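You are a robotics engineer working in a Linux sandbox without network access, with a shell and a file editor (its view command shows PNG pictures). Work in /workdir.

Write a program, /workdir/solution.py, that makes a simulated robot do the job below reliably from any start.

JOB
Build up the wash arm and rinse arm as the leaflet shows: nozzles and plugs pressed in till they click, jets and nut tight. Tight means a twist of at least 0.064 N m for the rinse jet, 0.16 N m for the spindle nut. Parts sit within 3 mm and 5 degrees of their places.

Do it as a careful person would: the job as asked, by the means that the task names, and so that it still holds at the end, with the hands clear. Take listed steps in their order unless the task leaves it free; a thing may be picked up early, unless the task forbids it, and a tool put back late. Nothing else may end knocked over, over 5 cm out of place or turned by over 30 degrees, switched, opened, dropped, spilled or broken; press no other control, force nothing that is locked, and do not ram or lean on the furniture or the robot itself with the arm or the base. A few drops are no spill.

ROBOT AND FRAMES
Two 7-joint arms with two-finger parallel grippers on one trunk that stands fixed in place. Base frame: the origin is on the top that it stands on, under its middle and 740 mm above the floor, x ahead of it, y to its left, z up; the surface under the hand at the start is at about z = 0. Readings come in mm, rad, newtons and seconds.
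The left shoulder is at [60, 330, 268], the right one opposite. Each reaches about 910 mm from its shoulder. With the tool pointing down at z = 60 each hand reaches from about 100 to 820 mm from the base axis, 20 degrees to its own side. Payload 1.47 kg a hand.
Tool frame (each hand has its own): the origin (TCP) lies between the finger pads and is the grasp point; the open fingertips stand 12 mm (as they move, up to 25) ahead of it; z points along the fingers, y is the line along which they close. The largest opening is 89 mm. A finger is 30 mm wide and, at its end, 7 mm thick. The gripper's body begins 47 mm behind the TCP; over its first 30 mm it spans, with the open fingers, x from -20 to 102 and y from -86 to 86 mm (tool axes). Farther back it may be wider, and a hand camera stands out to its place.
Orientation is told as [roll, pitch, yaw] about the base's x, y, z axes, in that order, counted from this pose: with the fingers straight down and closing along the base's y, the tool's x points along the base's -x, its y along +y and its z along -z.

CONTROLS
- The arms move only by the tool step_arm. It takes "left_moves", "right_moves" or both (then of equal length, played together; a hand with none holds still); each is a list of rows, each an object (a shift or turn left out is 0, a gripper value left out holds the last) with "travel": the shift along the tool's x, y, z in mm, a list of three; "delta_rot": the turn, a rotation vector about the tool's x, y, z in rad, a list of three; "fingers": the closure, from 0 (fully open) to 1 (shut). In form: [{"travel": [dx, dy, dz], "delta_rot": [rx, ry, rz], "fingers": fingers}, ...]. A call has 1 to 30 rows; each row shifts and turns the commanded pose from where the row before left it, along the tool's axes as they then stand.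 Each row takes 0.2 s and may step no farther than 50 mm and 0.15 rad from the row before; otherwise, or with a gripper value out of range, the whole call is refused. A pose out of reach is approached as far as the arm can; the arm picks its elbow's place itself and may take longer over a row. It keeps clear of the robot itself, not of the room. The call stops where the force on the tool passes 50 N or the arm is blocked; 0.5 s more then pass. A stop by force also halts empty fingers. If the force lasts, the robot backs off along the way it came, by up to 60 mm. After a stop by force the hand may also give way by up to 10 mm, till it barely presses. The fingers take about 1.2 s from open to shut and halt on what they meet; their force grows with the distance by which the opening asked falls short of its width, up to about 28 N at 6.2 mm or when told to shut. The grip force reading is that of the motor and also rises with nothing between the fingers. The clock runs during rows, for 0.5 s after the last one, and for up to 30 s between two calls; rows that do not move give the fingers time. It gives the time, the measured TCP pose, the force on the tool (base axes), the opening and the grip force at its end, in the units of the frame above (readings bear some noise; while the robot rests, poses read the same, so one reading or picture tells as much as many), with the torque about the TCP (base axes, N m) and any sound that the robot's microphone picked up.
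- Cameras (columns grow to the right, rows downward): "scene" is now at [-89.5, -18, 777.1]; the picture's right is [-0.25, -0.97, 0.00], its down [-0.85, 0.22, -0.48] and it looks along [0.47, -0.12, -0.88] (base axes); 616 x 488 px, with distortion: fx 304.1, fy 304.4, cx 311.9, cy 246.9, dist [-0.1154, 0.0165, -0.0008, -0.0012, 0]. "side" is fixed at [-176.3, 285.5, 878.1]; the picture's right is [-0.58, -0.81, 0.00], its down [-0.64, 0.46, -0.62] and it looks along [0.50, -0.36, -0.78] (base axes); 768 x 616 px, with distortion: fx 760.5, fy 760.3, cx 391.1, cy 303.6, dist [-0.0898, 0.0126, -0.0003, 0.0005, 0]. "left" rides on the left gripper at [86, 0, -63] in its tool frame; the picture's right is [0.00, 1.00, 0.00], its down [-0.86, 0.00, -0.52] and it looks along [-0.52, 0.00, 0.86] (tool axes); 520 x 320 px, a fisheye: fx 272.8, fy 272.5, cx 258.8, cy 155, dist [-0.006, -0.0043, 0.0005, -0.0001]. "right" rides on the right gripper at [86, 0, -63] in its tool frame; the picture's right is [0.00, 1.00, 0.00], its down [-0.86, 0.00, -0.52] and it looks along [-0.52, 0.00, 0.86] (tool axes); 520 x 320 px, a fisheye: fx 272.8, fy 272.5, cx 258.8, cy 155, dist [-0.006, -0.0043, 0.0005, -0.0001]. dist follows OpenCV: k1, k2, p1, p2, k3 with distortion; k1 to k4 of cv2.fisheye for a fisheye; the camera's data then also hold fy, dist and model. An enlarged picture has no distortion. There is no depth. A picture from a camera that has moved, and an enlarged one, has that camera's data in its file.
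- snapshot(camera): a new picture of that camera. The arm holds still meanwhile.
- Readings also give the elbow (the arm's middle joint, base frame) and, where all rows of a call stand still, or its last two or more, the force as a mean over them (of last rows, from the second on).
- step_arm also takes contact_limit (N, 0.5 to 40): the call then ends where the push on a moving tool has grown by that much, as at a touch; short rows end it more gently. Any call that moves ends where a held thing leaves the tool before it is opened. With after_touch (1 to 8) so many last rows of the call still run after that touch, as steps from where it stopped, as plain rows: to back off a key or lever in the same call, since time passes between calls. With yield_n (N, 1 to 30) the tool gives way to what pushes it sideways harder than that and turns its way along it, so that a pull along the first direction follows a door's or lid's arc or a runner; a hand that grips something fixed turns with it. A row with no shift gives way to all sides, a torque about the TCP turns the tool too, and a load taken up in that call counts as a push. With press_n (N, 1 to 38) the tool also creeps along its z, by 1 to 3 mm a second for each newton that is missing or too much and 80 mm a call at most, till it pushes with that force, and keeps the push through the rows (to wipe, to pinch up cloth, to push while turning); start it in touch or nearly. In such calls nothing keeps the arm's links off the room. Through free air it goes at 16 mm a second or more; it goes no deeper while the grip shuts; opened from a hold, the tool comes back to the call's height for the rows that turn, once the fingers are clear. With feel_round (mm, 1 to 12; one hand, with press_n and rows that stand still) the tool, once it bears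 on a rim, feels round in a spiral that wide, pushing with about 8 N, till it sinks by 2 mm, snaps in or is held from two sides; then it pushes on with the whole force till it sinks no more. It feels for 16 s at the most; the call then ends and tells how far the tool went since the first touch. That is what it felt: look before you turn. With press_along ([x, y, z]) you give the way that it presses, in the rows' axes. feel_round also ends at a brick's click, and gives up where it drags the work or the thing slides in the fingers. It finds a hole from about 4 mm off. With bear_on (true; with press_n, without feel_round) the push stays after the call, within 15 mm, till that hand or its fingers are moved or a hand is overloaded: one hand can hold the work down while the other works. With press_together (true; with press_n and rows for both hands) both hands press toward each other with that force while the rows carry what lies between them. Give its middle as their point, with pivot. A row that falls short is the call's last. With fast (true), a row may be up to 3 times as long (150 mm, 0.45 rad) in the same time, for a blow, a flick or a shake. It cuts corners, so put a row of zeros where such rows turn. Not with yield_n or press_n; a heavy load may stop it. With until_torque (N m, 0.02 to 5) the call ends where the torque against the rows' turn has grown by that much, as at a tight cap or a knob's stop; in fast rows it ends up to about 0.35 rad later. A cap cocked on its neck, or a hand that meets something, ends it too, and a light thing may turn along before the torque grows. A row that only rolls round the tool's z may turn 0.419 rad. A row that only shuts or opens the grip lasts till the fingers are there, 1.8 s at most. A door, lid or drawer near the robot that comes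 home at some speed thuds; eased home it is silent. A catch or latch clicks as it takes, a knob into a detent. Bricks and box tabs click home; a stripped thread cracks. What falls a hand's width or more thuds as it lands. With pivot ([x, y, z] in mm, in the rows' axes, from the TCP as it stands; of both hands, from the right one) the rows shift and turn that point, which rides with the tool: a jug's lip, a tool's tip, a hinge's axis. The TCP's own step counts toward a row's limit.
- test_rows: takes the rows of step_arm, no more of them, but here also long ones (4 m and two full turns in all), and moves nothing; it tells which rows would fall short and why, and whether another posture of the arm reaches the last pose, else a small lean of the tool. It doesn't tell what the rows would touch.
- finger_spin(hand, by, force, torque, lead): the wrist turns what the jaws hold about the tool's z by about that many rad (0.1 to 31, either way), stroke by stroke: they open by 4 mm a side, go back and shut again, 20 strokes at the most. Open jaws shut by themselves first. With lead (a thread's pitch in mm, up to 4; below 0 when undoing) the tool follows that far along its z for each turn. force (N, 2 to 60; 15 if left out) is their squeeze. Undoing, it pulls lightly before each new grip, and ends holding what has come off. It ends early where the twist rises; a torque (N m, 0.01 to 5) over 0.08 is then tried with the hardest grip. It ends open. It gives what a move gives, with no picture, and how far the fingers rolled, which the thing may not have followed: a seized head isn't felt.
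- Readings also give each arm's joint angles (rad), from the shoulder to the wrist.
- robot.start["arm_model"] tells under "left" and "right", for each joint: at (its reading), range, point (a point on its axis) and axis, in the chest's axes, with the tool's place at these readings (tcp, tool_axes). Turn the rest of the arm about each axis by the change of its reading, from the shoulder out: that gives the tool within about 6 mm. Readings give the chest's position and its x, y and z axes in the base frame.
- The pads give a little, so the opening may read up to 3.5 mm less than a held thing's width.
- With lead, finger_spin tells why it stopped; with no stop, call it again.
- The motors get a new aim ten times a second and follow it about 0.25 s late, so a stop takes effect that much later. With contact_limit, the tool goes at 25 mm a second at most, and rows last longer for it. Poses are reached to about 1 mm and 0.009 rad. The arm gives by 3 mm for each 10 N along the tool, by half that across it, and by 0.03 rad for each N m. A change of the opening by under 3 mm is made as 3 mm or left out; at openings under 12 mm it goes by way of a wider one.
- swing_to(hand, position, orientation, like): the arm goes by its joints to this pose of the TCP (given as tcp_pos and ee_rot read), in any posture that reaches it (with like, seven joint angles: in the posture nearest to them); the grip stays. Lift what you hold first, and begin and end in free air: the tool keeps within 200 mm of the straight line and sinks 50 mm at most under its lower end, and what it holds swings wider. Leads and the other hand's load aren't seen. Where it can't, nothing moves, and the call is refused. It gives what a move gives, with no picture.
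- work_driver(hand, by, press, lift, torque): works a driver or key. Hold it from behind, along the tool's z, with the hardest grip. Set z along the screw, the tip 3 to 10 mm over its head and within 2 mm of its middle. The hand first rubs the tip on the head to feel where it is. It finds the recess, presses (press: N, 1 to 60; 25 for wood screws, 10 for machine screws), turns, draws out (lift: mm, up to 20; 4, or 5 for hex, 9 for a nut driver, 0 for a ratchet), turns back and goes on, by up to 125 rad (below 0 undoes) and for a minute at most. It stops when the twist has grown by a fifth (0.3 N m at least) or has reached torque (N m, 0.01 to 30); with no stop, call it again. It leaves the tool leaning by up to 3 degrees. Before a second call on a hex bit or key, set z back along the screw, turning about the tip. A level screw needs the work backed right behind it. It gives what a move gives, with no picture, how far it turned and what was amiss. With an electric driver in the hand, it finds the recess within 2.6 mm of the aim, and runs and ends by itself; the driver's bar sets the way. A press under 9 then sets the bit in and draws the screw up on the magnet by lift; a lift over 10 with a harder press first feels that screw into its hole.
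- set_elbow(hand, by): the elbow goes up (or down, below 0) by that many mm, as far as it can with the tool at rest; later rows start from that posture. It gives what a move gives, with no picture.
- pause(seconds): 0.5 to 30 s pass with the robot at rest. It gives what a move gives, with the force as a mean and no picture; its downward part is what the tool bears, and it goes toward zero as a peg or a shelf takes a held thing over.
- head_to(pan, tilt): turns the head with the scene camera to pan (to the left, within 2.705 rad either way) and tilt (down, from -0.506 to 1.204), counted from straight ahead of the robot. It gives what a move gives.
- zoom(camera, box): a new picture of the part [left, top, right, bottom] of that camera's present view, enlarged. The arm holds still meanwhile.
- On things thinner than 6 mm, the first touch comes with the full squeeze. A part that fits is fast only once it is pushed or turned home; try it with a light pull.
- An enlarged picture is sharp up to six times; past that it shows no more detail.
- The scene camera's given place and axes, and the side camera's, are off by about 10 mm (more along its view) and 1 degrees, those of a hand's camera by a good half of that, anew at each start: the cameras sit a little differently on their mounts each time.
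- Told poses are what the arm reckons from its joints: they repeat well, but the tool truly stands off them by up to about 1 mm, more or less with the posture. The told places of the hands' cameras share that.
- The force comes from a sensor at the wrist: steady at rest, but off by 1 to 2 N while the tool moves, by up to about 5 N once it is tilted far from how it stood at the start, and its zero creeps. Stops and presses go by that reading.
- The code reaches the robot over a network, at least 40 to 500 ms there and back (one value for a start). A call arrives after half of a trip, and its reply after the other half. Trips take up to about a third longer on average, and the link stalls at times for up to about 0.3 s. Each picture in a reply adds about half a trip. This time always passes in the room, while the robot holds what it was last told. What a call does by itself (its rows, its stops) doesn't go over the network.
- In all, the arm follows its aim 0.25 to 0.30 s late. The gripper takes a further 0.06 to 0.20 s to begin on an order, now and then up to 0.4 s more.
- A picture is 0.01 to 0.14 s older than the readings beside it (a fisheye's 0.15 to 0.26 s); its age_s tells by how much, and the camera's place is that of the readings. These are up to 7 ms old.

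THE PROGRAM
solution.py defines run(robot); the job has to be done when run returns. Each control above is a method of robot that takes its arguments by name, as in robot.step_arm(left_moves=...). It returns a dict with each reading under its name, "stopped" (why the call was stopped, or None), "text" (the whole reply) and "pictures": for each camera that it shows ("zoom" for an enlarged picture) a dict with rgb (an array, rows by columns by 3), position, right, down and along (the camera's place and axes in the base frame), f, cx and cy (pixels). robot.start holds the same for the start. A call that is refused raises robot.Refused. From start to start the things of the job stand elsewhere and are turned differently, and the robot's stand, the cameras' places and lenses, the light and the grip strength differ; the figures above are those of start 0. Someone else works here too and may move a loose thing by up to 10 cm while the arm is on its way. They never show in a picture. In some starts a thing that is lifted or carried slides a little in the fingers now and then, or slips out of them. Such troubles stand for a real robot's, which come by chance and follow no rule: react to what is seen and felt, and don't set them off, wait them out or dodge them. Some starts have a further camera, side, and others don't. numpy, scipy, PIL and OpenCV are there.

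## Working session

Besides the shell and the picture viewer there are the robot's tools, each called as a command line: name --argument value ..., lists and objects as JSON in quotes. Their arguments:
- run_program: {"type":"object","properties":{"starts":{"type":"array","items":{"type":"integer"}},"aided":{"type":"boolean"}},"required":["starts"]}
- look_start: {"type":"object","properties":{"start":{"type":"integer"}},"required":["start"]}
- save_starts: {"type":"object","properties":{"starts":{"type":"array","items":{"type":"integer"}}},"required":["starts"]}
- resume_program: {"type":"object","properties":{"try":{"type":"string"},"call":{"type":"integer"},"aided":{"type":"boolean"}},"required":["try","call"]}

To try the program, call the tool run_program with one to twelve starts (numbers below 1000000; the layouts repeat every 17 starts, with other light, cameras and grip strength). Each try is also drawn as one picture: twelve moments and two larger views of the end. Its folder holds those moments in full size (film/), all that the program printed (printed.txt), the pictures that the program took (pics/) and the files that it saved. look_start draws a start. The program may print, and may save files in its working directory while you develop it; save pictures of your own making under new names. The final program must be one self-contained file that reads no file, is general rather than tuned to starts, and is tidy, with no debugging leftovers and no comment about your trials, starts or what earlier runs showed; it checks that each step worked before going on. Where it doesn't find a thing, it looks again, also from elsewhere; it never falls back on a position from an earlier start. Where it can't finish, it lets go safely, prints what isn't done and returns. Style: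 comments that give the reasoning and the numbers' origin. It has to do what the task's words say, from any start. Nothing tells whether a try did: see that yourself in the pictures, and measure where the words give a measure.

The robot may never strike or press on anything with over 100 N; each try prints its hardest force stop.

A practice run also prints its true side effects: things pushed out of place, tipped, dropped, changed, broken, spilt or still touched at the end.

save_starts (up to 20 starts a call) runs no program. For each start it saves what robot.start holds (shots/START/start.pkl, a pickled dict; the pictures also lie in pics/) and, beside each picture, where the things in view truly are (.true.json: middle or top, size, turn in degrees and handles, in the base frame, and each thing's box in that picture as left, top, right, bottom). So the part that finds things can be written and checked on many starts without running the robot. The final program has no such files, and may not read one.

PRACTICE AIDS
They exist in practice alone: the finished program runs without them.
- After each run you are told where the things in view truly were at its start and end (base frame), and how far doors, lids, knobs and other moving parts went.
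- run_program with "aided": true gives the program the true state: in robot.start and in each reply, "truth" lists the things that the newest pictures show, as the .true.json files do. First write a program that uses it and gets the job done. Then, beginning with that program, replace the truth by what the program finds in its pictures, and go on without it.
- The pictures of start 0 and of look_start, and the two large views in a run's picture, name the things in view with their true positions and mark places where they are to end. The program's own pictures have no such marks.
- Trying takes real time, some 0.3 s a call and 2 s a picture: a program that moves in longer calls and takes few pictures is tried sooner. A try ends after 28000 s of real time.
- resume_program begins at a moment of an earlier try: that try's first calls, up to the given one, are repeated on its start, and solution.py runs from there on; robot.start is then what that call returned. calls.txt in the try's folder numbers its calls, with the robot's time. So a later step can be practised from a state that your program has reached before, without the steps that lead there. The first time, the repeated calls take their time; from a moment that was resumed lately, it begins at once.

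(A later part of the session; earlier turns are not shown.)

```bash
cd /workdir && cat src/35_parts.py src/40_motion.py
```

```text
# ---------------------------------------------------------------- the parts

def ramp(value, low, high):
    return np.clip((value - low) / (high - low), 0, 1)


def ratio(rgb, a, b):
    """The log ratio of two channels: it hardly changes between light and shade. The 8 calms the grain in the dark."""
    return np.log((rgb[..., a] + 8) / (rgb[..., b] + 8))


# How like a colour each pixel is, from 0 to 1, in pictures balanced so that the racks' white is 200.
def bluish(rgb):        # the mat
    return ramp(ratio(rgb, 2, 0), 0.25, 0.6)


def not_bluish(rgb):
    return 1 - bluish(rgb)


def blue(rgb):          # blue over green is 0.4 for the mat and 0.7 for a nozzle
    return ramp(ratio(rgb, 2, 1), 0.47, 0.62)


def red(rgb):           # red over green is 0.2 to 0.4 for yellow and brass, 0.7 for orange and 1.3 for red; less in glare
    return ramp(ratio(rgb, 0, 1), 0.25, 0.55) * ramp(ratio(rgb, 1, 2), 0.6, 0.35)


def orange(rgb):
    return ramp(ratio(rgb, 0, 1), 0.3, 0.55) * ramp(ratio(rgb, 1, 2), 0.15, 0.4)


def golden(rgb):        # brass turns olive where it mirrors the mat
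    return ramp(np.abs(ratio(rgb, 0, 1) - 0.1), 0.52, 0.4) * ramp(ratio(rgb, 1, 2), 0.1, 0.45) * ramp(ratio(rgb, 0, 2), -0.1, 0.2)


def green(rgb):
    return ramp(ratio(rgb, 1, 0), 0.25, 0.55) * ramp(ratio(rgb, 1, 2), 0.0, 0.2)


def black(rgb):
    return ramp(rgb.max(-1), 85, 45) * ramp(np.abs(ratio(rgb, 2, 0)), 0.55, 0.3)


def white(rgb):
    return ramp(rgb.min(-1), 110, 150)


def lathe(profile, at=(0, 0, 0), count=36):
    """Points on a body of revolution, from pairs of radius and height."""
    angles = np.linspace(0, 2 * np.pi, count, endpoint=False)
    return np.concatenate([np.c_[r * np.cos(angles), r * np.sin(angles), np.full(count, h)] for r, h in profile]) + at


def slab(quarter, *heights):
    """Points on a prism, from a quarter of its outline."""
    return np.array([[i * x, j * y, h] for x, y in quarter for i in (1, -1) for j in (1, -1) for h in heights], float)


def end_face(body, side):
    return body[side * body[:, 2] > (side * body[:, 2]).max() - 0.1]


class Feature:
    """Edges to look for: the outline of convex bodies, less what lies behind `front`. `signal` tells the colour
    inside it. With `facing` (+1 or -1) it is a face that shows only from that end of the part."""

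    def __init__(self, bodies, signal=None, spacing=1.0, facing=0, front=()):
        self.bodies, self.signal, self.spacing, self.facing, self.front = list(bodies), signal, spacing, facing, list(front)


class Kind:
    """One kind of part. Its frame has z up along its axis when it is fitted, and the origin in the middle of the
    band that the fingers take it by. Heights are given from its lower end. `bodies` are convex, the main one first."""

    def __init__(self, name, count, colour, band, width, bodies, bore=0.0):
        self.name, self.count, self.colour, self.width, self.bore = name, count, colour, width, bore
        self.middle, self.band = np.mean(band), (band[1] - band[0]) / 2
        self.bodies = [(body if isinstance(body, np.ndarray) else lathe(body)) - UP * self.middle for body in bodies]
        self.points = np.concatenate(self.bodies)
        self.top, self.radius = self.points[:, 2].max(), norm(self.points).max()
        self.solids = [cylinder(norm(b[:, :2]).max(), b[:, 2].min(), b[:, 2].max()) for b in self.bodies]
        self.balls = np.array([[0, 0, 0, self.radius]])
        self.bands = [(0.0, self.band, width)]      # where it can be gripped: the middle along z, half the length, the width
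        self.features = [Feature(self.bodies, colour)]
        for side in (1, -1):
            ends = [(side * body[:, 2]).max() for body in self.bodies]
            beyond = [body for body, end in zip(self.bodies, ends) if end > ends[0]]
            self.features += [Feature([end_face(self.bodies[0], side)], facing=side, front=beyond)]
            self.features += [Feature([end_face(body, side)], facing=side) for body in beyond]
            if bore:
                self.features += [Feature([lathe([(bore / 2, side * (max(ends) - 0.8))])], facing=side)]


class Bar(Kind):
    """A spray arm: a bar along x with holes, and a hub. Its polished sides mirror what is round them, so only the
    edges of its top faces are looked for."""

    def __init__(self, name, quarter, bar, hub, bore, holes):
        super().__init__(name, 1, None, (0, hub[1]), hub[0], [slab(quarter, *bar), [(hub[0] / 2, 0), (hub[0] / 2, hub[1])]], bore)
        self.face, self.half_widths = bar[1] - self.middle, np.array(quarter, float)
        self.rims = {side * x: lathe([(size / 2, self.face)], [side * x, 0, 0]) for x, size in holes for side in (1, -1)}
        self.solids[0] = Solid(self.bodies[0].min(0), self.bodies[0].max(0))
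        self.balls = np.array([[x, 0, 0, hub[0] / 2] for x in np.linspace(-0.92, 0.92, 15) * quarter[-1][0]])
        self.features = [Feature([end_face(self.bodies[0], 1)], spacing=4, front=self.bodies[1:]),
                         Feature(self.rims.values(), spacing=1.5), Feature([end_face(self.bodies[1], 1)], spacing=2),
                         Feature([lathe([(bore / 2, self.top - 0.8)])], spacing=1.5)]


def washer(name, colour, outer, bore, height):
    return Kind(name, 1, colour, (0, height), outer, [[(outer / 2, 0), (outer / 2, height)]], bore)


# All sizes in mm, measured in enlarged pictures of calibrated cameras and by gripping.
SEAL = washer("seal ring", green, 54, 35, 8)
THRUST = washer("thrust washer", white, 46, 13, 8)
SPACER = washer("spacer sleeve", golden, 28, 13, 16)
TOP_WASHER = washer("top washer", orange, 32, 13, 8)
BUSH = Kind("bearing bush", 1, black, (22, 31), 38, [[(19, 22.3), (19, 30.7)], [(9, 0), (10, 1), (10, 22.3)]], 13)
NOZZLE = Kind("wash nozzle", 6, blue, (10, 21.5), 20.8, [[(10.4, 10), (10.4, 21.5), (6, 26)], [(3.6, 0), (5.1, 1.5), (5.1, 10)]])
PLUG = Kind("end plug", 2, red, (10.5, 25), 25, [[(12.1, 10.5), (12.1, 24.6), (10.7, 26)], [(5.5, 0), (7, 1.5), (7, 10.5)]])
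JET = Kind("rinse jet", 4, golden, (8.5, 19.5), 21,
           [[(10.4, 8.5), (10.4, 19), (9, 20.5)], [(3, 0), (4, 2.5), (4, 8.5)], [(4.8, 20.5), (4, 25)]])
NUT = Kind("spindle nut", 1, black, (12.5, 25), 35.7, [[(17.8, 12.5), (17.8, 25)], [(11.5, 0), (11.5, 12.5)]])
for stemmed in (BUSH, NOZZLE, PLUG, JET, NUT):      # the second body is the stem
    stemmed.bands.append((stemmed.solids[1].pose.p[2], stemmed.solids[1].half[2] - 1, 2 * stemmed.solids[1].half[0]))
LOBES = [(12.1, 7), (17.4, 1.9)]        # the nut's knob is a star: three bars with pointed ends and a chamfered top
STAR = [np.r_[slab(LOBES, -6, 5.6), slab(0.95 * np.array(LOBES), 6.4)] @ about_z(k * np.pi / 3) for k in range(3)]
NUT.features = [Feature(STAR, black)] + [Feature([end_face(b, side) for b in STAR], facing=side) for side in (1, -1)]
WASH_ARM = Bar("wash arm", [(0, 24), (184, 17.6), (191, 15), (196, 9), (198, 0)], (0, 20), (58, 26), 21,
               [(60, 11), (100, 11), (140, 11), (180, 14.6)])
RINSE_ARM = Bar("rinse arm", [(0, 11.2), (144, 9.6), (149, 8), (152, 4.5), (153, 0)], (1, 17), (42, 18), 13, [(70, 9), (135, 9)])
ARMS = (WASH_ARM, RINSE_ARM)
SMALL_KINDS = (SEAL, THRUST, SPACER, TOP_WASHER, BUSH, NOZZLE, PLUG, JET, NUT)

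# The manifold's origin is on the table under its axis, so its heights are those of the base frame.
MANIFOLD = Kind("manifold", 1, None, (0, 0), 140, [
    [(69.4, 8), (69.4, 19.3)], [(34.4, 28.8), (30, 39)], [(16.5, 39), (16.5, 46), (15, 47.5)], [(6, 48), (6, 132.4)],
    [(4, 132.4), (4, 145.5), (3.2, 146.4)]])
MANIFOLD.solids += [cylinder(62.5, 19, 25), cylinder(48, 19, 29)]       # the bolts' heads, and the foot's slope
MANIFOLD.features = [Feature([lathe([(69.4, 19.3)], count=90)], spacing=3, front=MANIFOLD.bodies[1:]),
                     Feature([lathe([(5.4, 24.1)], 57 * toward(np.pi / 4 + k * np.pi / 2)) for k in range(4)], spacing=2,
                             front=MANIFOLD.bodies[1:]),
                     Feature([lathe([(30, 39.2)], count=60)], spacing=2, front=MANIFOLD.bodies[2:]),
                     Feature(MANIFOLD.bodies[3:], spacing=1.5)]


class Part:
    """A part where it was last seen or put. `close` tells that a hand's camera has measured it there."""

    def __init__(self, kind, pose, share=1.0, close=False):
        self.kind, self.pose, self.share, self.close = kind, pose, share, close
        self.carried = []       # the parts that are fitted to it

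    def move(self, pose):
        for part in self.carried:
            part.move(pose * self.pose.inverse() * part.pose)
        self.pose = pose

    def heights(self):
        z = self.pose(self.kind.points)[:, 2]
        return z.min(), z.max()

    def bounds(self):
        """Solids that surely hold the part. From the head alone, it isn't sure which way a turned part lies."""
        if self.close or self.kind in ARMS or len(self.kind.bodies) == 1:
            return [solid.grown(1 if self.close else 4) for solid in self.solids()]
        low, high = self.heights()
        return [cylinder(self.kind.radius + 3, low - 4, high + 5, Pose(level(self.pose.p)))]

    def bodies(self):
        return [self.pose(body) for body in self.kind.bodies]

    def solids(self):
        return [solid.moved(self.pose) for solid in self.kind.solids]

    def tilt(self):
        return np.degrees(angle_between(self.pose.z, UP))

    def __repr__(self):  #DEV
        return f"{self.kind.name.split()[-1] if self.kind in (NOZZLE, PLUG, JET, NUT, BUSH) else self.kind.name.split()[0]}{np.round(self.pose.p, 1)} t{self.tilt():.0f} a{np.degrees(heading(self.pose.z if self.tilt() > 30 and self.tilt() < 150 else self.pose.x)):.0f} s{self.share:.2f}{'' if self.close else '?'}"  #DEV


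# ---------------------------------------------------------------- planning moves

NO_BALLS = np.zeros((0, 4))
FIRST_MOVING, FIRST_ELBOW, FIRST_WRIST, FIRST_TOOL = 4, 11, 20, len(ARM_BALLS)     # places in the list of an arm's balls
JOINT_WEIGHT = np.array([1.0, 1.2, 0.8, 1.0, 0.6, 0.6, 0.3])
EASY_POSTURE = np.array([0.3, -0.1, 0.0, 2.0, 0.0, 1.3, 0.0])       # elbow up, hand down in front
# The hand high up ahead of its own shoulder. The first of these hides least from the head, the last needs least room.
PARKING = np.array([[q, -0.25, 0.05 - q, 1.75, 0.0, 1.55, 0.0] for q in (0.55, 0.3, 0.1, -0.1, -0.3)])


class Space:
    """The room that one arm has while the other stands still.

    The whole arm keeps clear of the `room` and the `work`, and stays above all loose parts. Near the parts (`close`)
    the hand itself is left out of that, as its true shape is checked against them."""

    def __init__(self, hand, tool_balls, room, work, other_balls):
        self.hand, self.tool_balls, self.room, self.work = hand, tool_balls, room, work
        self.other, self.other_radii = other_balls

    def margins(self, centres, radii):
        """How far each ball is from the nearest thing, less the margin that it is given."""
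        least = centres[..., 2] - CLUTTER_TOP - 6
        for solid in self.room + self.work:
            least = np.minimum(least, solid.distance(centres) - 14)
        return least - radii

    def clearance(self, q, close=False):
        centres, radii = arm_balls(self.hand, q, self.tool_balls)
        moving = slice(FIRST_MOVING, FIRST_TOOL if close else None)
        c, r = centres[..., moving, :], radii[moving]
        least = np.minimum(self.margins(c, r).min(-1), self.between(c, r, self.other, self.other_radii) - 15)
        for solid in self.room:     # the arm picks its elbow's place itself, so elbow and forearm get more room
            least = np.minimum(least, (solid.distance(centres[..., FIRST_ELBOW:FIRST_WRIST + 4, :])
                                       - radii[FIRST_ELBOW:FIRST_WRIST + 4]).min(-1) - 25)
        if close:       # the hand may come near the other hand, but not near the other arm
            least = np.minimum(least, self.between(centres[..., FIRST_TOOL:, :], radii[FIRST_TOOL:],
                                                   self.other[:FIRST_TOOL], self.other_radii[:FIRST_TOOL]) - 12)
        own = self.between(centres[..., FIRST_WRIST:, :], radii[FIRST_WRIST:], centres[..., :FIRST_ELBOW, :], radii[:FIRST_ELBOW])
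        folded = self.between(centres[..., FIRST_TOOL:, :], radii[FIRST_TOOL:],
                              centres[..., FIRST_ELBOW:FIRST_WRIST + 1, :], radii[FIRST_ELBOW:FIRST_WRIST + 1])
        return np.minimum(least, np.minimum(own, folded) - 10)

    @staticmethod
    def between(a, a_radii, b, b_radii):
        squares = (a * a).sum(-1)[..., :, None] + (b * b).sum(-1)[..., None, :] - 2 * a @ np.swapaxes(b, -1, -2)
        return (np.sqrt(np.maximum(squares, 0)) - a_radii[:, None] - b_radii).min((-1, -2))

    def above(self, pose):
        """The pose, raised till the tool is in free air."""
        rises = np.arange(40, 230, 10)
        free = self.margins(pose(self.tool_balls[:, :3]) + rises[:, None, None] * UP, self.tool_balls[:, 3]).min(-1) > 4
        return pose + rises[free.argmax() if free.any() else -1] * UP

    def costs(self, q, near):
        """How poor postures are: far from `near`, awkward, cramped, near a joint's end or near a singularity."""
        room = self.clearance(q, close=True)
        agility = np.linalg.svd(jacobian(self.hand, q), compute_uv=False)[..., -1]
        return (0.3 * norm((q - near) * JOINT_WEIGHT) + 0.6 * norm(((q - EASY_POSTURE) * JOINT_WEIGHT)[..., :6])
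                + np.where(room > -3, np.maximum(25 - room, 0) / 15, np.inf)
                + 4 * np.maximum(0.45 - joint_room(q), 0) + 25 * np.maximum(0.09 - agility, 0))

    def line(self, q, poses, close=True):
        """The posture after straight moves through the poses, or None where the arm can't make them."""
        floor = min(-5.0 if close else 0.0, float(self.clearance(q, close)) - 0.5)
        for pose in poses:
            path = follow(self.hand, q, pose)
            if path is None or self.clearance(path, close).min() < floor:
                return None
            q = path[-1]
        return q

    def entry(self, poses, near):
        """A posture in free air at poses[0] from which straight moves lead through the rest, and its cost."""
        q = postures(self.hand, poses[-1])
        q = q[(np.abs(q[:, 0]) < 2.6) & (np.abs(q[:, 2]) < 2.4) & (q[:, 3] > 0.55)]
        costs, tried = self.costs(q, near) if len(q) else [], []
        for i in np.argsort(costs):
            if costs[i] == np.inf or len(tried) == 5:
                break
            if all(np.abs(q[i] - other).max() > 0.2 for other in tried):
                start = self.line(q[i], poses[-2::-1])
                if start is not None and self.clearance(start) > 2.5:
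                    return start, costs[i]
                tried.append(q[i])
        return None, np.inf

    def free(self, a, b, floor):
        steps = 2 + int(np.abs((b - a) * JOINT_WEIGHT).sum() / 0.035)
        return self.clearance(np.linspace(a, b, steps)).min() >= floor

    def path(self, start, goal, rng):
        """Postures to swing through, each leg straight in the joints (two trees grown at random till they meet)."""
        floor = min(0.0, float(self.clearance(start)) - 2)
        if self.free(start, goal, floor):
            return [goal]
        trees = [([start], [-1]), ([goal], [-1])]
        for count in range(1500):
            grown, met = trees[count % 2], trees[1 - count % 2]
            spread = 0.25 + min(count, 300) / 300
            wish = np.clip(start + rng.random() * (goal - start) + rng.normal(size=7) * spread, JOINT_LOW + 0.15, JOINT_HIGH - 0.15)
            i = int(norm((np.array(grown[0]) - wish) * JOINT_WEIGHT).argmin())
            step = wish - grown[0][i]
            new = grown[0][i] + step * min(1, rng.uniform(0.15, 0.8) / norm(step * JOINT_WEIGHT))
            if self.clearance(new) < max(floor, -3) or not self.free(grown[0][i], new, floor):
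                continue
            grown[0].append(new)
            grown[1].append(i)
            j = int(norm((np.array(met[0]) - new) * JOINT_WEIGHT).argmin())
            if self.free(new, met[0][j], floor):
                legs = self.branch(grown, len(grown[0]) - 1)[::-1] + self.branch(met, j)
                return self.shortened(legs[::-1] if count % 2 else legs, floor)
        return None

    @staticmethod
    def branch(tree, i):
        nodes = []
        while i >= 0:
            nodes.append(tree[0][i])
            i = tree[1][i]
        return nodes

    def shortened(self, legs, floor):
        kept, i = [], 0
        while i < len(legs) - 1:
            i = next(j for j in range(len(legs) - 1, i, -1) if j == i + 1 or self.free(legs[i], legs[j], floor))
            kept.append(legs[i])
        return kept


# ---------------------------------------------------------------- the robot

STILL = {"travel": [0, 0, 0]}


def rows_between(start, goal, step):
    """The rows of a straight move, each of at most `step` mm, and turning in proportion."""
    twist = turn_of(start.R.T @ goal.R)
    count = 1 + int(max(norm(goal.p - start.p), 320 * norm(twist)) / step)
    return [{"travel": (turn(twist * k / count).T @ start.local(goal.p) / count).tolist(), "delta_rot": (twist / count).tolist()}
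            for k in range(count)]


class Rig:
    """The robot's controls in the base frame, with every move checked against the room first."""

    def __init__(self, robot):
        self.robot, self.state = robot, robot.start
        self.room, self.work = list(MAST), []               # what the arms keep clear of: the fixed and the built
        self.load = {hand: NO_BALLS for hand in HANDS}      # balls round what a hand carries, in its tool frame
        self.axes = {hand: self.pose(hand).R for hand in HANDS}     # as commanded; the measured ones lag by up to 0.01 rad
        self.rng = np.random.default_rng(0)
        self.heard = ""

    def call(self, control, **arguments):
        """A stop at a force or twist that was asked for is an outcome; any other stop is trouble."""
        reply = getattr(self.robot, control)(**arguments)
        if "left_tcp_pos" in reply:
            self.state = reply
        for hand in HANDS:
            for row in arguments.get(hand + "_moves", ()):
                self.axes[hand] = self.axes[hand] @ turn(row.get("delta_rot", [0, 0, 0]))
            if reply.get("stopped") or arguments.get("hand") == hand:
                self.axes[hand] = self.pose(hand).R
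        self.heard += "".join(line for line in reply["text"].splitlines() if line.startswith("heard"))
        stopped = reply.get("stopped") or ""
        if "left the tool" in stopped:
            raise Dropped(stopped)
        if stopped and "as was asked" not in stopped and control != "finger_spin" and "feel_round" not in arguments:
            raise Trouble(stopped)
        return reply

    def pose(self, hand):
        return Pose(self.state[hand + "_tcp_pos"], Rotation.from_euler("xyz", self.state[hand + "_ee_rot"]).as_matrix() @ TOOL_DOWN)

    def joints(self, hand):
        return np.array(self.state[hand + "_joint angles"], float)

    def opening(self, hand):
        return self.state[hand + "_gripper_width"]

    def force(self, hand):
        return np.array(self.state.get(hand + "_mean force", self.state[hand + "_contact_force"]), float)

    def tool_balls(self, hand):
        return np.concatenate([hand_balls(self.opening(hand)), self.load[hand]])

    def space(self, hand, tool_balls=None, alone=False):
        """With `alone`, the other arm is taken to be parked."""
        other = OTHER[hand]
        balls = arm_balls(other, self.parking(other) if alone else self.joints(other), self.tool_balls(other))
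        return Space(hand, self.tool_balls(hand) if tool_balls is None else tool_balls, self.room, self.work, balls)

    def play(self, hand, rows, **options):
        """Gives whether the rows ended at a touch."""
        return any(self.call("step_arm", **{hand + "_moves": rows[first:first + 30]}, **options)["stopped"]
                   for first in range(0, len(rows), 30))

    def rows(self, hand, poses, step):
        """The rows of straight moves through some poses."""
        lag = Pose([0, 0, 0], self.pose(hand).R.T @ self.axes[hand])
        way = [pose * lag for pose in (self.pose(hand), *poses)]
        return [row for a, b in zip(way, way[1:]) for row in rows_between(a, b, step)]

    def move(self, hand, poses, step, **options):
        if self.space(hand).line(self.joints(hand), poses) is None:
            raise NoWay(f"the {hand} arm has no room for a straight move")
        return self.play(hand, self.rows(hand, poses, step), **options)

    def shift(self, hand, by, step=45.0, **options):
        return self.play(hand, self.rows(hand, [self.pose(hand) + by], step), **options)

    def shift_both(self, shifts):
        """Small shifts of both hands at once, with a rest after them so that the forces read true."""
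        self.call("step_arm", **{hand + "_moves": [{"travel": (self.axes[hand].T @ shifts[hand] / 2).tolist()}] * 2 + [STILL] * 2
                                 for hand in HANDS})

    def settle(self, hand, goal):
        """Along each of the base's axes the tool sticks, and then slips by a millimetre or 0.009 rad. The readings
        show where that leaves it, so it is nudged along those axes where another such step brings it nearer."""
        for _ in range(4):
            now = self.pose(hand)
            shift, twist = goal.p - now.p, turn_of(goal.R @ now.R.T)
            shift, twist = shift * (np.abs(shift) > [0.6, 0.6, 0.8]), twist * (np.abs(twist) > 0.008)
            if not shift.any() and not twist.any():
                break
            self.play(hand, self.rows(hand, [Pose(now.p + shift, turn(twist) @ now.R)], 12) + [STILL])

    def feel(self, hand, way, length, wary=(), step=4.0, limit=3.0):
        """Goes along a direction till the tool touches something, and gives whether it did. Within 3 mm of the
        distances `wary` it creeps by 1 mm a row, as a stop takes effect a quarter of a second late."""
        steps = []
        while sum(steps) < length - 0.01:
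            gone = sum(steps)
            steps.append(min(max(min([at - 3 - gone for at in wary if gone < at + 3] + [step]), 1), length - gone))
        way = self.axes[hand].T @ way
        return self.play(hand, [{"travel": (way * step).tolist()} for step in steps], contact_limit=limit)

    def rest(self, hand, rows=2, **options):
        return self.play(hand, [STILL] * rows, **options)

    def fingers(self, hand, opening):
        if abs(opening - self.opening(hand)) > 1:
            self.play(hand, [{"fingers": float(np.clip(1 - opening / FULL_OPENING, 0, 1))}])

    def swing(self, hand, goal):
        """Goes through free air to a posture."""
        for _ in range(3):
            legs = self.space(hand).path(self.joints(hand), goal, self.rng)
            if legs is None:
                break
            try:
                for leg in legs:
                    self.swing_leg(hand, leg)
                return
            except self.robot.Refused:
                continue
        raise NoWay(f"the {hand} arm finds no path")

    def swing_leg(self, hand, goal, longest=0.7):
        """swing_to takes a short leg straight in the joints, as it was checked; on a long one it may pick a way of
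        its own or refuse. So legs are cut up, and more finely where one is refused."""
        start = self.joints(hand)
        count = int(np.ceil(np.abs((goal - start) * [1, 1, 1, 1, 1, 1, 0.5]).max() / longest - 0.01))
        for q in np.linspace(start, goal, count + 1)[1:]:
            pose = tool_pose(hand, q)
            try:
                self.call("swing_to", hand=hand, position=pose.p.tolist(), like=q.tolist(),
                          orientation=Rotation.from_matrix(pose.R @ TOOL_DOWN).as_euler("xyz").tolist())
            except self.robot.Refused:
                if longest < 0.2:
                    raise
                return self.swing_leg(hand, goal, longest / 2)

    def go(self, hand, *poses, step=45.0):
        """Goes through free air to the first pose, in a posture from which straight moves lead through the others.
        It goes straight, or up, across and down, where that is safe and leaves the arm about as well placed as a swing would."""
        space, now = self.space(hand), self.joints(hand)
        start, cost = space.entry(poses, now)
        ends = [self.pose(hand), poses[0]]
        top = max(pose.p[2] for pose in ends)
        for way in [ends[1:]] + [[*(pose + UP * (z - pose.p[2]) for pose in ends), ends[1]] for z in (top, top + 90)]:
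            first = space.line(now, way, close=False)
            last = None if first is None else space.line(first, poses[1:])
            if last is not None and space.costs(last, now) < cost + 0.6:
                self.play(hand, self.rows(hand, way, step))
                return
        if start is None:
            raise NoWay(f"the {hand} arm has no posture for this")
        self.swing(hand, start)

    def rise(self, hand):
        """Goes straight up into free air, or as far toward it as the arm can."""
        space, now = self.space(hand), self.pose(hand)
        if space.margins(now(space.tool_balls[:, :3]), space.tool_balls[:, 3]).min() < 0:
            for height in np.arange(space.above(now).p[2] - now.p[2], 0, -8):
                if space.line(self.joints(hand), [now + height * UP]) is not None:
                    self.shift(hand, height * UP, 25)
                    return

    def parking(self, hand):
        postures = PARKING + np.eye(7)[6] * np.clip(self.joints(hand)[6], -2.5, 2.5)
        space = Space(hand, self.tool_balls(hand), self.room, self.work, (SHOULDER[OTHER[hand]][None], np.zeros(1)))
        return postures[np.minimum(space.clearance(postures), 1).argmax()]

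    def park(self, hand):
        """Takes an arm out of the other's way and out of the head's view."""
        if np.abs(self.joints(hand) - self.parking(hand)).max() > 0.1:
            self.swing(hand, self.parking(hand))
```

```bash
cd /workdir && cat src/50_vision.py src/60_looking.py
```

```text
# ---------------------------------------------------------------- pictures

class Camera:
    """A camera's lens, and what calibration adds: its true seat on the mount and the colour of its white."""

    def __init__(self, name, data):
        self.name, self.size = name, data["rgb"].shape[1::-1]
        self.matrix = np.array([[data["f"], 0, data["cx"]], [0, data["fy"], data["cy"]], [0, 0, 1]])
        self.distortion, self.fisheye = np.array(data["dist"], float), data["model"] == "fisheye"
        self.mount, self.white = Pose([0, 0, 0]), np.ones(3)

    def pixels(self, points):
        """Where points, given in the camera's frame, fall in its plain (distorted) view."""
        project = cv2.fisheye.projectPoints if self.fisheye else cv2.projectPoints
        return project(points.reshape(-1, 1, 3), np.zeros(3), np.zeros(3), self.matrix, self.distortion)[0].reshape(-1, 2)


def told_pose(data):
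    u, _, vt = np.linalg.svd(np.stack([data["right"], data["down"], data["along"]], 1))
    return Pose(data["position"], u @ vt)


class Picture:
    """A picture without distortion. `hidden` marks the pixels that the robot itself covers."""

    def __init__(self, rgb, pose, f, centre):
        self.rgb, self.pose, self.f, self.centre = rgb, pose, f, np.array(centre, float)
        self.hidden = np.zeros(rgb.shape[:2], np.uint8)

    def project(self, points):
        c = self.pose.local(points)
        return self.f * c[..., :2] / np.maximum(c[..., 2:], 1.0) + self.centre

    def rays(self, uv):
        return np.concatenate([(uv - self.centre) / self.f, np.ones(np.shape(uv)[:-1] + (1,))], -1) @ self.pose.R.T

    def hit(self, uv, z):
        """Where the lines of sight meet the level z."""
        rays = self.rays(np.asarray(uv, float))
        return self.pose.p + rays * (z - self.pose.p[2]) / rays[..., 2:]

    def scale(self, point):
        """Pixels per mm at a point."""
        return self.f / max(self.pose.local(point)[2], 1.0)

    @staticmethod
    def sample(image, uv, outside=0):
        uv = uv.astype(np.float32)
        return cv2.remap(image, uv[..., 0], uv[..., 1], cv2.INTER_LINEAR, borderValue=outside)

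    def cover(self, bodies, margin):
        """`hidden`, and with it the pixels of convex bodies (each a set of points), widened by so many pixels."""
        mask = self.hidden.copy()
        for points in bodies:
            points = points[self.pose.local(points)[:, 2] > 8]
            if len(points) > 2:
                hull = cv2.convexHull(self.project(points).clip(-8000, 8000).astype(np.int32))
                cv2.fillConvexPoly(mask, hull, 255)
                cv2.polylines(mask, [hull], True, 255, 1 + 2 * int(margin))
        return mask

    def shows(self, uv, mask):
        return self.sample(mask, uv[None], 255)[0] == 0 if len(uv) else np.zeros(0, bool)


def overhead(pictures, low, high, scale):
    """Joins pictures taken from one place into one that looks straight down from there, so that things on the
    table have the same size all over it: `scale` pixels per mm, between the corners low and high."""
    eye = pictures[0].pose.p
    whole = Picture(np.zeros((int((high[0] - low[0]) * scale), int((high[1] - low[1]) * scale), 3), np.float32),
                    Pose(eye, [[0, -1, 0], [-1, 0, 0], [0, 0, -1]]), eye[2] * scale,
                    [(high[1] - eye[1]) * scale, (high[0] - eye[0]) * scale])
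    table = whole.hit(np.moveaxis(np.indices(whole.hidden.shape)[::-1], 0, -1), 0.0)
    best = np.zeros(whole.hidden.shape)
    for picture in pictures:
        uv = picture.project(table)
        depth = np.minimum(uv, np.array(picture.hidden.shape[::-1]) - 1 - uv).min(-1)
        chosen = (depth > best) & (picture.sample(picture.hidden, uv) == 0)
        whole.rgb[chosen], best[chosen] = picture.sample(picture.rgb, uv)[chosen], depth[chosen]
    whole.hidden[best == 0] = 255
    return whole


def find_rectangle(picture, signal, size, z, middle, span, yaws):
    """The pose of the level rectangle, within `span` of a place, that holds most of a signal and has least of it round."""
    step, best = 2.0, (-np.inf, None)
    along = np.arange(-span - max(size) / 2 - 20, span + max(size) / 2 + 20, step)
    grid = np.stack(np.meshgrid(along, along, [0], indexing="ij"), -1)[:, :, 0]
    inner, outer = [tuple(2 * int((s + extra) / step / 2) + 1 for s in size[::-1]) for extra in (0, 30)]
    for yaw in yaws:
        frame = Pose([middle[0], middle[1], z], about_z(yaw))
        uv = picture.project(frame(grid))
        value = (signal(picture.sample(picture.rgb, uv)) - 0.5) * (picture.sample(picture.hidden, uv, 255) == 0)
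        score = 2 * cv2.boxFilter(value, -1, inner, normalize=False) - cv2.boxFilter(value, -1, outer, normalize=False)
        score[np.abs(grid).max(-1) > span] = -np.inf
        if score.max() > best[0]:
            best = score.max(), Pose(frame(grid.reshape(-1, 3)[score.argmax()]), frame.R)
    return best[1]


# ---------------------------------------------------------------- fitting outlines

def outline(picture, feature, pose, spacing):
    """Points on a feature's outline, `spacing` pixels apart, and their outward normals in the picture."""
    hulls = []
    for body in feature.bodies + feature.front:
        points = pose(body)
        uv = picture.project(points)
        order = cv2.convexHull(uv.astype(np.float32), returnPoints=False).ravel()
        sides = uv[np.r_[order[1:], order[0]]] - uv[order]
        hulls.append((points[order], uv[order], unit(sides[:, ::-1] * [1, -1]), norm(sides)))
    found, normals = [], []
    for i, (corners, _, outward, lengths) in enumerate(hulls[:len(feature.bodies)]):
        ends = np.cumsum(lengths)
        along = np.arange(spacing / 2, min(ends[-1], 8000), spacing)
        k = np.searchsorted(ends, along)
        points = corners[k] + (1 - (ends[k] - along) / lengths[k])[:, None] * (corners[(k + 1) % len(corners)] - corners[k])
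        uv, free = picture.project(points), np.ones(len(k), bool)
        for _, other, other_outward, _ in hulls[:i] + hulls[i + 1:]:
            free &= (uv @ other_outward.T - (other * other_outward).sum(1)).max(1) > 1.5
        found.append(points[free])
        normals.append(outward[k][free])
    return np.concatenate(found), np.concatenate(normals)


def both_sides(profiles):
    """The means over the three pixels before and the three after each place along profiles."""
    sums = np.cumsum(profiles, 1) / 3
    return sums[:, 4:-6] - sums[:, 1:-9], sums[:, 8:-2] - sums[:, 5:-5]


def find_edges(picture, signal, uv, normals, reach):
    """Looks along each normal, `reach` pixels either way, for the sharpest step: shadows and mirror images on the
    table are blurred. A step that leaves the signal's colour is preferred, but glare can wash any colour out.
    The edge is put at the middle of the change, as blur doesn't shift that. Gives the places and the steps."""
    along = np.arange(-reach - 5, reach + 6)
    colours = picture.sample(picture.rgb, uv[:, None] + along[:, None] * normals[:, None])
    inner, outer = both_sides(np.sqrt(colours))
    drop = np.sqrt(norm(inner - outer) / 5)
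    if signal:
        inner, outer = both_sides(signal(colours))
        drop = drop * (0.8 + 0.6 * (inner - outer))
    best = (drop * (1 - 0.3 * (along[5:-5] / reach) ** 2)).argmax(1)
    rows, near = np.arange(len(uv))[:, None], best[:, None] + np.arange(2, 9)
    change = ((colours[rows, near + 1] - colours[rows, near - 1]) ** 2).sum(-1) ** 1.5 + 1e-6
    return uv + ((change * along[near]).sum(1) / change.sum(1))[:, None] * normals, drop[rows[:, 0], best]


class Edges:
    """Edges found in a picture for points of a model. Each edge and the camera span a plane that its point has to lie in."""

    def __init__(self, picture, mask, pose, features, reach, floor):
        self.eye, scale = picture.pose.p, picture.scale(pose.p)
        points, planes, drops = [np.zeros((0, 3))], [np.zeros((0, 3))], [np.zeros(0)]
        end_on = unit(self.eye - pose.p) @ pose.z
        for feature in features:
            if feature.facing and feature.facing * end_on < 0.2:
                continue
            found, normals = outline(picture, feature, pose, max(feature.spacing * scale, 2.5))
            uv = picture.project(found)
            shown = picture.shows(uv + 4 * normals, mask) & picture.shows(uv - 4 * normals, mask) & (found[:, 2] > floor)
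            if shown.any():
                uv, drop = find_edges(picture, feature.signal, uv[shown], normals[shown], max(2, int(reach * scale)))
                points.append(pose.local(found[shown]))
                planes.append(unit(np.cross(picture.rays(uv), picture.rays(uv + normals[shown, ::-1] * [-1, 1]))))
                drops.append(drop)
        self.points, self.planes = np.concatenate(points), np.concatenate(planes)
        self.weights = ramp(np.concatenate(drops), 0.25, 0.5)

    def misses(self, pose):
        return ((pose(self.points) - self.eye) * self.planes).sum(1)


def stiffness(shift, twist, axes=np.eye(3)):
    """How firmly a pose is known, from its likely errors along (mm) and about (rad) three axes."""
    spread = np.r_[np.broadcast_to(shift, 3), np.broadcast_to(twist, 3)]
    both = np.kron(np.eye(2), axes)
    return both @ np.diag(spread ** -2.0) @ both.T


def fit(views, features, start, firmness, reaches=(5, 2.5, 1.2, 0.8), floor=-np.inf):
    """Moves a model from `start` till its outlines lie on the edges in the views (pairs of picture and mask).
    What lies under the level `floor` is hidden. Gives the pose, the share of the outline that has an edge on it, and the edges."""
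    pose = start
    for reach in reaches:
        edges = [Edges(picture, mask, pose, features, reach, floor) for picture, mask in views]
        planes, weights = np.concatenate([e.planes for e in edges]), np.concatenate([e.weights for e in edges])
        if len(weights) < 8:
            return start, 0.0, edges
        noise = max(0.15, reach / 4)
        for _ in range(4):
            misses = np.concatenate([e.misses(pose) for e in edges])
            slopes = np.c_[planes, np.cross(np.concatenate([e.points for e in edges]) @ pose.R.T, planes)]
            # Neighbouring edges err together, so that about six of them tell as much as a single one would.
            weighted = slopes.T * weights / (noise ** 2 + misses ** 2) / 6
            off = np.r_[pose.p - start.p, turn_of(pose.R @ start.R.T)]
            step = -np.linalg.solve(weighted @ slopes + firmness, weighted @ misses + firmness @ off)
            pose = Pose(pose.p + step[:3], turn(step[3:]) @ pose.R)
    misses = np.concatenate([e.misses(pose) for e in edges])
    return pose, float(np.mean(weights / (1 + (misses / (0.3 + 0.3 * reaches[-1])) ** 4))), edges


# ---------------------------------------------------------------- recognising parts

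def peaks(score, least, apart):
    """The pixels where a score is highest within a distance, the highest first."""
    rows, columns = np.nonzero((score > least) & (score == ndimage.maximum_filter(score, 1 + 2 * int(apart * 0.7))))
    kept = []
    for k in np.argsort(-score[rows, columns]):
        uv = np.array([columns[k], rows[k]], float)
        if all(norm(uv - other) > apart for other in kept):
            kept.append(uv)
    return kept


def blobs(flat, kind):
    """Lines of sight to the patches of a kind's colour and size in an overhead picture."""
    radius = min(kind.width / 2, 25) * flat.f / (flat.pose.p[2] - 20)
    reach = int(radius * 1.5) + 1
    distance = np.hypot(*np.mgrid[-reach:reach + 1, -reach:reach + 1]) / radius
    inside = ramp(distance, 1.05, 0.8) * (distance > 0.9 * kind.bore / kind.width)
    around = (distance > 1.15) & (distance < 1.5)
    template = (inside / inside.sum() - 0.6 * around / around.sum()).astype(np.float32)
    rgb = flat.rgb
    if kind.colour is black:        # against its own background, as the table is dark in places and glares in others
        background = cv2.medianBlur(rgb.max(-1).clip(0, 255).astype(np.uint8), 4 * int(radius) + 1)
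        rgb = rgb * (105 / np.clip(background, 60, 150).astype(np.float32))[..., None]
    score = cv2.filter2D(kind.colour(rgb) * (flat.hidden == 0), -1, template, borderType=cv2.BORDER_CONSTANT)
    return peaks(score, 0.36, 1.3 * radius)


def search_outline(flat, kind, z, yaws):
    """The likeliest level poses of a steel part, whose origin lies at about the height z, by matching the
    directions of its edges all over an overhead picture. Directions are doubled, so that the sign doesn't count."""
    shade = np.sqrt(flat.rgb)
    field = ((cv2.Sobel(shade, -1, 1, 0) + 1j * cv2.Sobel(shade, -1, 0, 1)) ** 2).sum(-1)
    field *= ramp(np.sqrt(np.abs(field)), 1, 5) / (np.abs(field) + 1e-6) * (cv2.dilate(flat.hidden, np.ones((5, 5))) == 0)
    size = [fft.next_fast_len(n + 120) for n in field.shape]
    spectrum = fft.fft2(ndimage.gaussian_filter(field, 1.0).astype(np.complex64), size)
    face, found = kind.bodies[0][:, 2].max(), []
    for yaw in yaws:
        template, pose = np.zeros(size, np.complex64), Pose(flat.hit([0, 0], z + face), about_z(yaw))
        for feature in kind.features[:2]:
            points, normals = outline(flat, Feature(body * [1, 1, 0] for body in feature.bodies), pose, 1.0)
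            u, v = flat.project(points).round().astype(int).T
            template[v, u] = (normals @ [1, 1j]) ** 2
        score = fft.ifft2(spectrum * fft.fft2(template).conj()).real[:field.shape[0], :field.shape[1]]
        v, u = np.unravel_index(score.argmax(), score.shape)
        found.append((score[v, u] / np.abs(template).sum(), Pose(flat.hit([u, v], z + face) - face * UP, pose.R)))
    return [pose for _, pose in sorted(found, key=lambda entry: -entry[0])[:5]]


def rest_on(kind, axes, place, floor):
    """The pose in which a part with these axes touches the level `floor`."""
    return Pose([place[0], place[1], floor - (kind.points @ axes[2]).min()], axes)


def lying_tilt(kind):
    """A part lies on the side of its head; only the bush tips on to its stem, by atan(9 / 22)."""
    return np.radians(68 if kind is BUSH else 90)


def attitudes(kind):
    """The ways in which a part may lie."""
    upright = [about_z(k * np.pi / 9) for k in range(3 if kind is NUT else 1)]
    if len(kind.bodies) == 1:
        return upright + [about_z(k * np.pi / 4) @ about_y(np.pi / 2) for k in range(4 if kind is SPACER else 0)]
    return (upright + [about_y(np.pi) @ axes for axes in upright]
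            + [about_z(k * np.pi / 6) @ about_y(lying_tilt(kind)) for k in range(12)])


def recognise(views, kind, sight, floors):
    """The best fit of a kind of part on a line of sight (a picture and a pixel). It is first tried in each way that it
    can rest on one of the levels `floors`. It is then let free, as it may lean on something."""
    def refit(part, height, tilt, reaches):
        spin = 0.25 if kind is NUT or abs(part.pose.z[2]) < 0.9 else tilt
        in_socket = SOCKET_FLOOR in floors and part.pose.z[2] > 0.99 and abs(part.pose.p[2] - kind.middle - SOCKET_FLOOR) < 1.5
        return Part(kind, *fit(views, kind.features, part.pose, stiffness([4, 4, height], [tilt, tilt, spin]), reaches,
                               RACK_TOP if in_socket else -np.inf)[:2], close)

    def best(parts, count=1):
        return sorted(parts, key=lambda part: -part.share)[:count]

    close, resting = len(views) > 1, []
    for axes in attitudes(kind):
        for floor in floors:
            if floor != SOCKET_FLOOR or (axes[2, 2] > 0.99 and kind in (NOZZLE, PLUG, JET)):
                height = rest_on(kind, axes, np.zeros(2), floor).p[2]
                bulk = height - axes[2, 2] * (5 if kind is BUSH else 0)
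                resting.append(refit(Part(kind, Pose([*sight[0].hit(sight[1], bulk)[:2], height], axes)), 0.05, 0.002,
                                     (0.25 * kind.width, 0.13 * kind.width, 1.5)))
    # The arm's own reckoning is off by up to 1 mm, so the height is not held quite fast.
    fine = (1.5, 1, 0.8, 0.8) if close else (2, 1.5, 1.5)
    part = best(refit(part, 0.12, 0.002, fine) for part in best(resting, 3))[0]
    if part.share > (0.9 if close else 0.7):
        return part
    leaning = best(refit(part, 3 if close else 1, 0.2, (5, 4, 3) + fine) for part in best(resting, 4))[0]
    return leaning if leaning.share > part.share + 0.25 * (1.05 - part.share) else part


# ---------------------------------------------------------------- looking

def corners(solid):
    return solid.pose(np.array(list(np.ndindex(2, 2, 2))) * 2 * solid.half - solid.half)


def view_pose(target, axes, distance, aside=24.0):
    """The tool pose from which the hand's camera has a target at some distance, `aside` degrees off the fingers' direction."""
    sight = axes @ [-np.sin(np.radians(aside)), 0, np.cos(np.radians(aside))]
    return Pose(target - distance * sight - axes @ CAMERA_AT, axes)


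class Eyes:
    """Takes pictures, and calibrates the cameras on the bench."""

    def __init__(self, rig):
        self.rig, self.bench = rig, None
        self.cameras = {name: Camera(name, rig.robot.start["pictures"][name]) for name in ("scene",) + HANDS}
        self.seat = {hand: rig.pose(hand).inverse() * told_pose(rig.robot.start["pictures"][hand]) for hand in HANDS}
        self.head = None

    def told(self, name):
        return self.head if name == "scene" else self.rig.pose(name) * self.seat[name]

    def zoom(self, name, box):
        camera = self.cameras[name]
        data = self.rig.call("zoom", camera=name, box=[int(v) for v in box])["pictures"]["zoom"]
        rgb = cv2.GaussianBlur(data["rgb"].astype(np.float32), (0, 0), 0.9) / camera.white.astype(np.float32)
        picture = Picture(rgb, told_pose(data) * camera.mount, data["f"], [data["cx"], data["cy"]])
        picture.hidden = picture.cover(self.robot_bodies(name), 4)
        return picture

    def robot_bodies(self, name):
        """The robot's own parts that may come into a camera's view, each as a set of points."""
        bodies = [corners(MAST[0].grown(3))] if name == "scene" else []
        for hand in HANDS:
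            solids = finger_solids(self.rig.opening(hand)) + ([] if hand == name else BODY_SOLIDS)
            bodies += [self.rig.pose(hand)(corners(solid)) for solid in solids]
            if hand != name:
                bodies += [centre + radius * BALL for centre, radius in zip(*arm_balls(hand, self.rig.joints(hand), NO_BALLS))]
        return bodies

    def shoot(self, name, target, radius):
        """An enlarged picture of what lies within `radius` of a point."""
        camera = self.cameras[name]
        seen = (self.told(name) * camera.mount).local(target)
        middle, half = camera.pixels(seen)[0], camera.matrix[0, 0] * np.arctan(radius / norm(seen))
        half = min(half, min(camera.size) / 2 - 1)
        middle = np.clip(middle, half, np.array(camera.size) - half)
        if name in HANDS:
            self.rig.rest(name, 1)      # a hand's picture is up to 0.26 s old
        return self.zoom(name, np.r_[middle - half, middle + half])

    def view(self, hand, target, radius, distance, slant, solids, unlike=None):
        """A hand's picture of a place, from the nearest pose whose line of sight is free of the solids, slants from
        the vertical by so many degrees (from, to), and differs by 30 degrees from that of the picture `unlike`."""
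        now = self.rig.pose(hand)
        poses = [view_pose(target, aim(yaw, pitch), distance, aside) for yaw in range(0, 360, 30)
                 for pitch in (0, -20, -40, -60, 15) for aside in (14, 28, 42) if slant[0] <= abs(pitch + aside) <= slant[1]]
        for pose in sorted(poses, key=lambda p: norm(p.p - now.p) + 120 * norm(turn_of(now.R.T @ p.R)) + 250 * (1 + p.z[2])):
            sight = unit(pose(CAMERA_AT) - target)
            if unlike and angle_between(sight, unlike.pose.p - target) < np.radians(30):
                continue
            if not apart(target + np.arange(25, distance, 6)[:, None] * sight, solids, 12):
                continue
            try:
                self.rig.go(hand, pose)
            except NoWay:
                continue
            return self.shoot(hand, target, radius)
        raise NoWay(f"the {hand} camera has no view of this place")

    def panorama(self):
        """The whole work place from the head, out of six enlarged pictures."""
        camera, pictures = self.cameras["scene"], []
        for x in (-135, 110):
            for y in (-410, 0, 410):
                patch = self.bench(corners(Solid([x - 135, y - 215, 0], [x + 135, y + 215, 30])))
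                uv = camera.pixels((self.head * camera.mount).local(patch))
                pictures.append(self.zoom("scene", np.r_[np.maximum(uv.min(0), 0), np.minimum(uv.max(0), camera.size)]))
        return overhead(pictures, *self.bounds(), 1.4)

    def bounds(self):
        return self.bench.p + [-280, -630, 0], self.bench.p + [260, 620, 0]

    def find_bench(self):
        """Finds the blue mat; the head camera's told place is good for about 25 mm on the table."""
        self.rig.call("head_to", pan=0.0, tilt=1.1)
        self.rig.call("pause", seconds=0.5)
        self.head = told_pose(self.rig.call("snapshot", camera="scene")["pictures"]["scene"])
        picture = self.zoom("scene", [0, 0, *self.cameras["scene"].size])
        picture.hidden[:] = 0
        mat = find_rectangle(picture, bluish, 2 * MAT.half[:2], MAT_TOP, [380, 0], 260, np.radians(np.arange(-30, 31)))
        self.set_bench(Pose(level(mat.p), mat.R), margin=25)

    def set_bench(self, bench, margin=0.0):
        self.bench = bench
        self.rig.room = MAST + [solid.moved(bench).grown(margin) for solid in SURROUNDINGS]

    def rack_edges(self, picture, side):
        rack = RACKS[side].moved(self.bench)
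        found = find_rectangle(picture, not_bluish, 2 * rack.half[:2], RACK_TOP, rack.pose.p, 45, [heading(rack.pose.x)])
        start = Pose(level(found.p - self.bench.R @ RACKS[side].pose.p), self.bench.R)
        middle = Pose(RACKS[side].pose.p)
        return fit([(picture, picture.hidden)], [Feature([middle.local(corners(RACKS[side]))], not_bluish, 3)], start * middle,
                   stiffness(10, 0.03), (8, 4, 2, 1.2, 0.8))

    def calibrate_hand(self, hand):
        """The rack on the hand's side is seen with the wrist turned several ways and from two heights. Only the
        camera's true seat and the rack's true place make all these views agree."""
        camera, rack = self.cameras[hand], RACKS[hand].moved(self.bench)
        size, views = rack.half[0], []
        for yaw, pitch, distance in ((0, 0, 290), (-70, 0, 200), (-130, -10, 260), (-20, -22, 220), (60, 0, 260), (120, 0, 200)):
            try:
                self.rig.go(hand, view_pose(rack.pose.p, aim(yaw * MIRROR[hand], pitch), distance + size - 60, 28))
            except NoWay:
                continue
            picture = self.shoot(hand, rack.pose.p, size * 1.45 + (15 if views else 35))
            seen, share, (edges,) = self.rack_edges(picture, hand)
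            if share > 0.5:
                views.append((picture, edges))
                rack = Solid(-rack.half, rack.half, Pose([*seen.p[:2], rack.pose.p[2]], rack.pose.R))
        if len(views) < 3:
            raise Trouble(f"the {hand} camera doesn't find its rack")

        def placed(x):
            return Pose(rack.pose.p + [x[6], x[7], 0], about_z(x[8] / 100) @ rack.pose.R)

        def misses(x):
            change = Pose(x[:3], turn(x[3:6] / 100))
            return np.concatenate([e.weights * e.misses(p.pose * change.inverse() * p.pose.inverse() * placed(x))
                                   for p, e in views] + [0.03 * x[:6]])

        x = least_squares(misses, np.zeros(9), loss="soft_l1", f_scale=0.3).x
        x = least_squares(misses, x, loss="cauchy", f_scale=0.2).x
        camera.mount = camera.mount * Pose(x[:3], turn(x[3:6] / 100))
        camera.white = camera.white * np.median([self.white_of(p, placed(x), rack.half) for p, _ in views], 0)
        print(hand, x, np.median(np.abs(misses(x))), len(views), camera.white)  #DEV
        return placed(x).p

    @staticmethod
    def white_of(picture, pose, half):
        """The colour of a rack's top, scaled so that it comes out as 200 in each channel."""
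        points = pose(np.random.default_rng(0).uniform(-0.8, 0.8, (1, 200, 3)) * [half[0], half[1], 0] + [0, 0, half[2]])
        return np.median(picture.sample(picture.rgb, picture.project(points))[0], 0) / 200

    def calibrate(self):
        places = {hand: self.calibrate_hand(hand) for hand in HANDS}
        for hand in HANDS:
            self.rig.park(hand)
        plan = {hand: RACKS[hand].pose.p for hand in HANDS}
        axes = about_z(heading(places["left"] - places["right"]) - heading(plan["left"] - plan["right"]))
        self.set_bench(Pose(level(np.mean([places[hand] - axes @ plan[hand] for hand in HANDS], 0)), axes))
        print('bench', self.bench.p, heading(self.bench.x), norm(places["left"] - places["right"]) - norm(plan["left"] - plan["right"]))  #DEV

        camera, picture = self.cameras["scene"], self.panorama()
        mat = find_rectangle(picture, bluish, 2 * MAT.half[:2], MAT_TOP, self.bench.p, 50, np.radians(np.arange(-4, 4.1, 0.5)) + heading(axes[:, 0]))
        features = [Feature([corners(MAT)], bluish, 8)] + [Feature([corners(rack)], not_bluish, 3) for rack in RACKS.values()]
        seen, share, _ = fit([(picture, picture.hidden)], features, Pose(level(mat.p), mat.R), stiffness(15, 0.03), (12, 8, 4, 2, 1.5, 1.5))
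        camera.mount = self.head.inverse() * self.bench * seen.inverse() * self.head
        camera.white = self.white_of(picture, seen * RACKS["left"].pose, RACKS["left"].half)
        print('head', camera.mount.p, turn_of(camera.mount.R) * 100, share, camera.white)  #DEV
```

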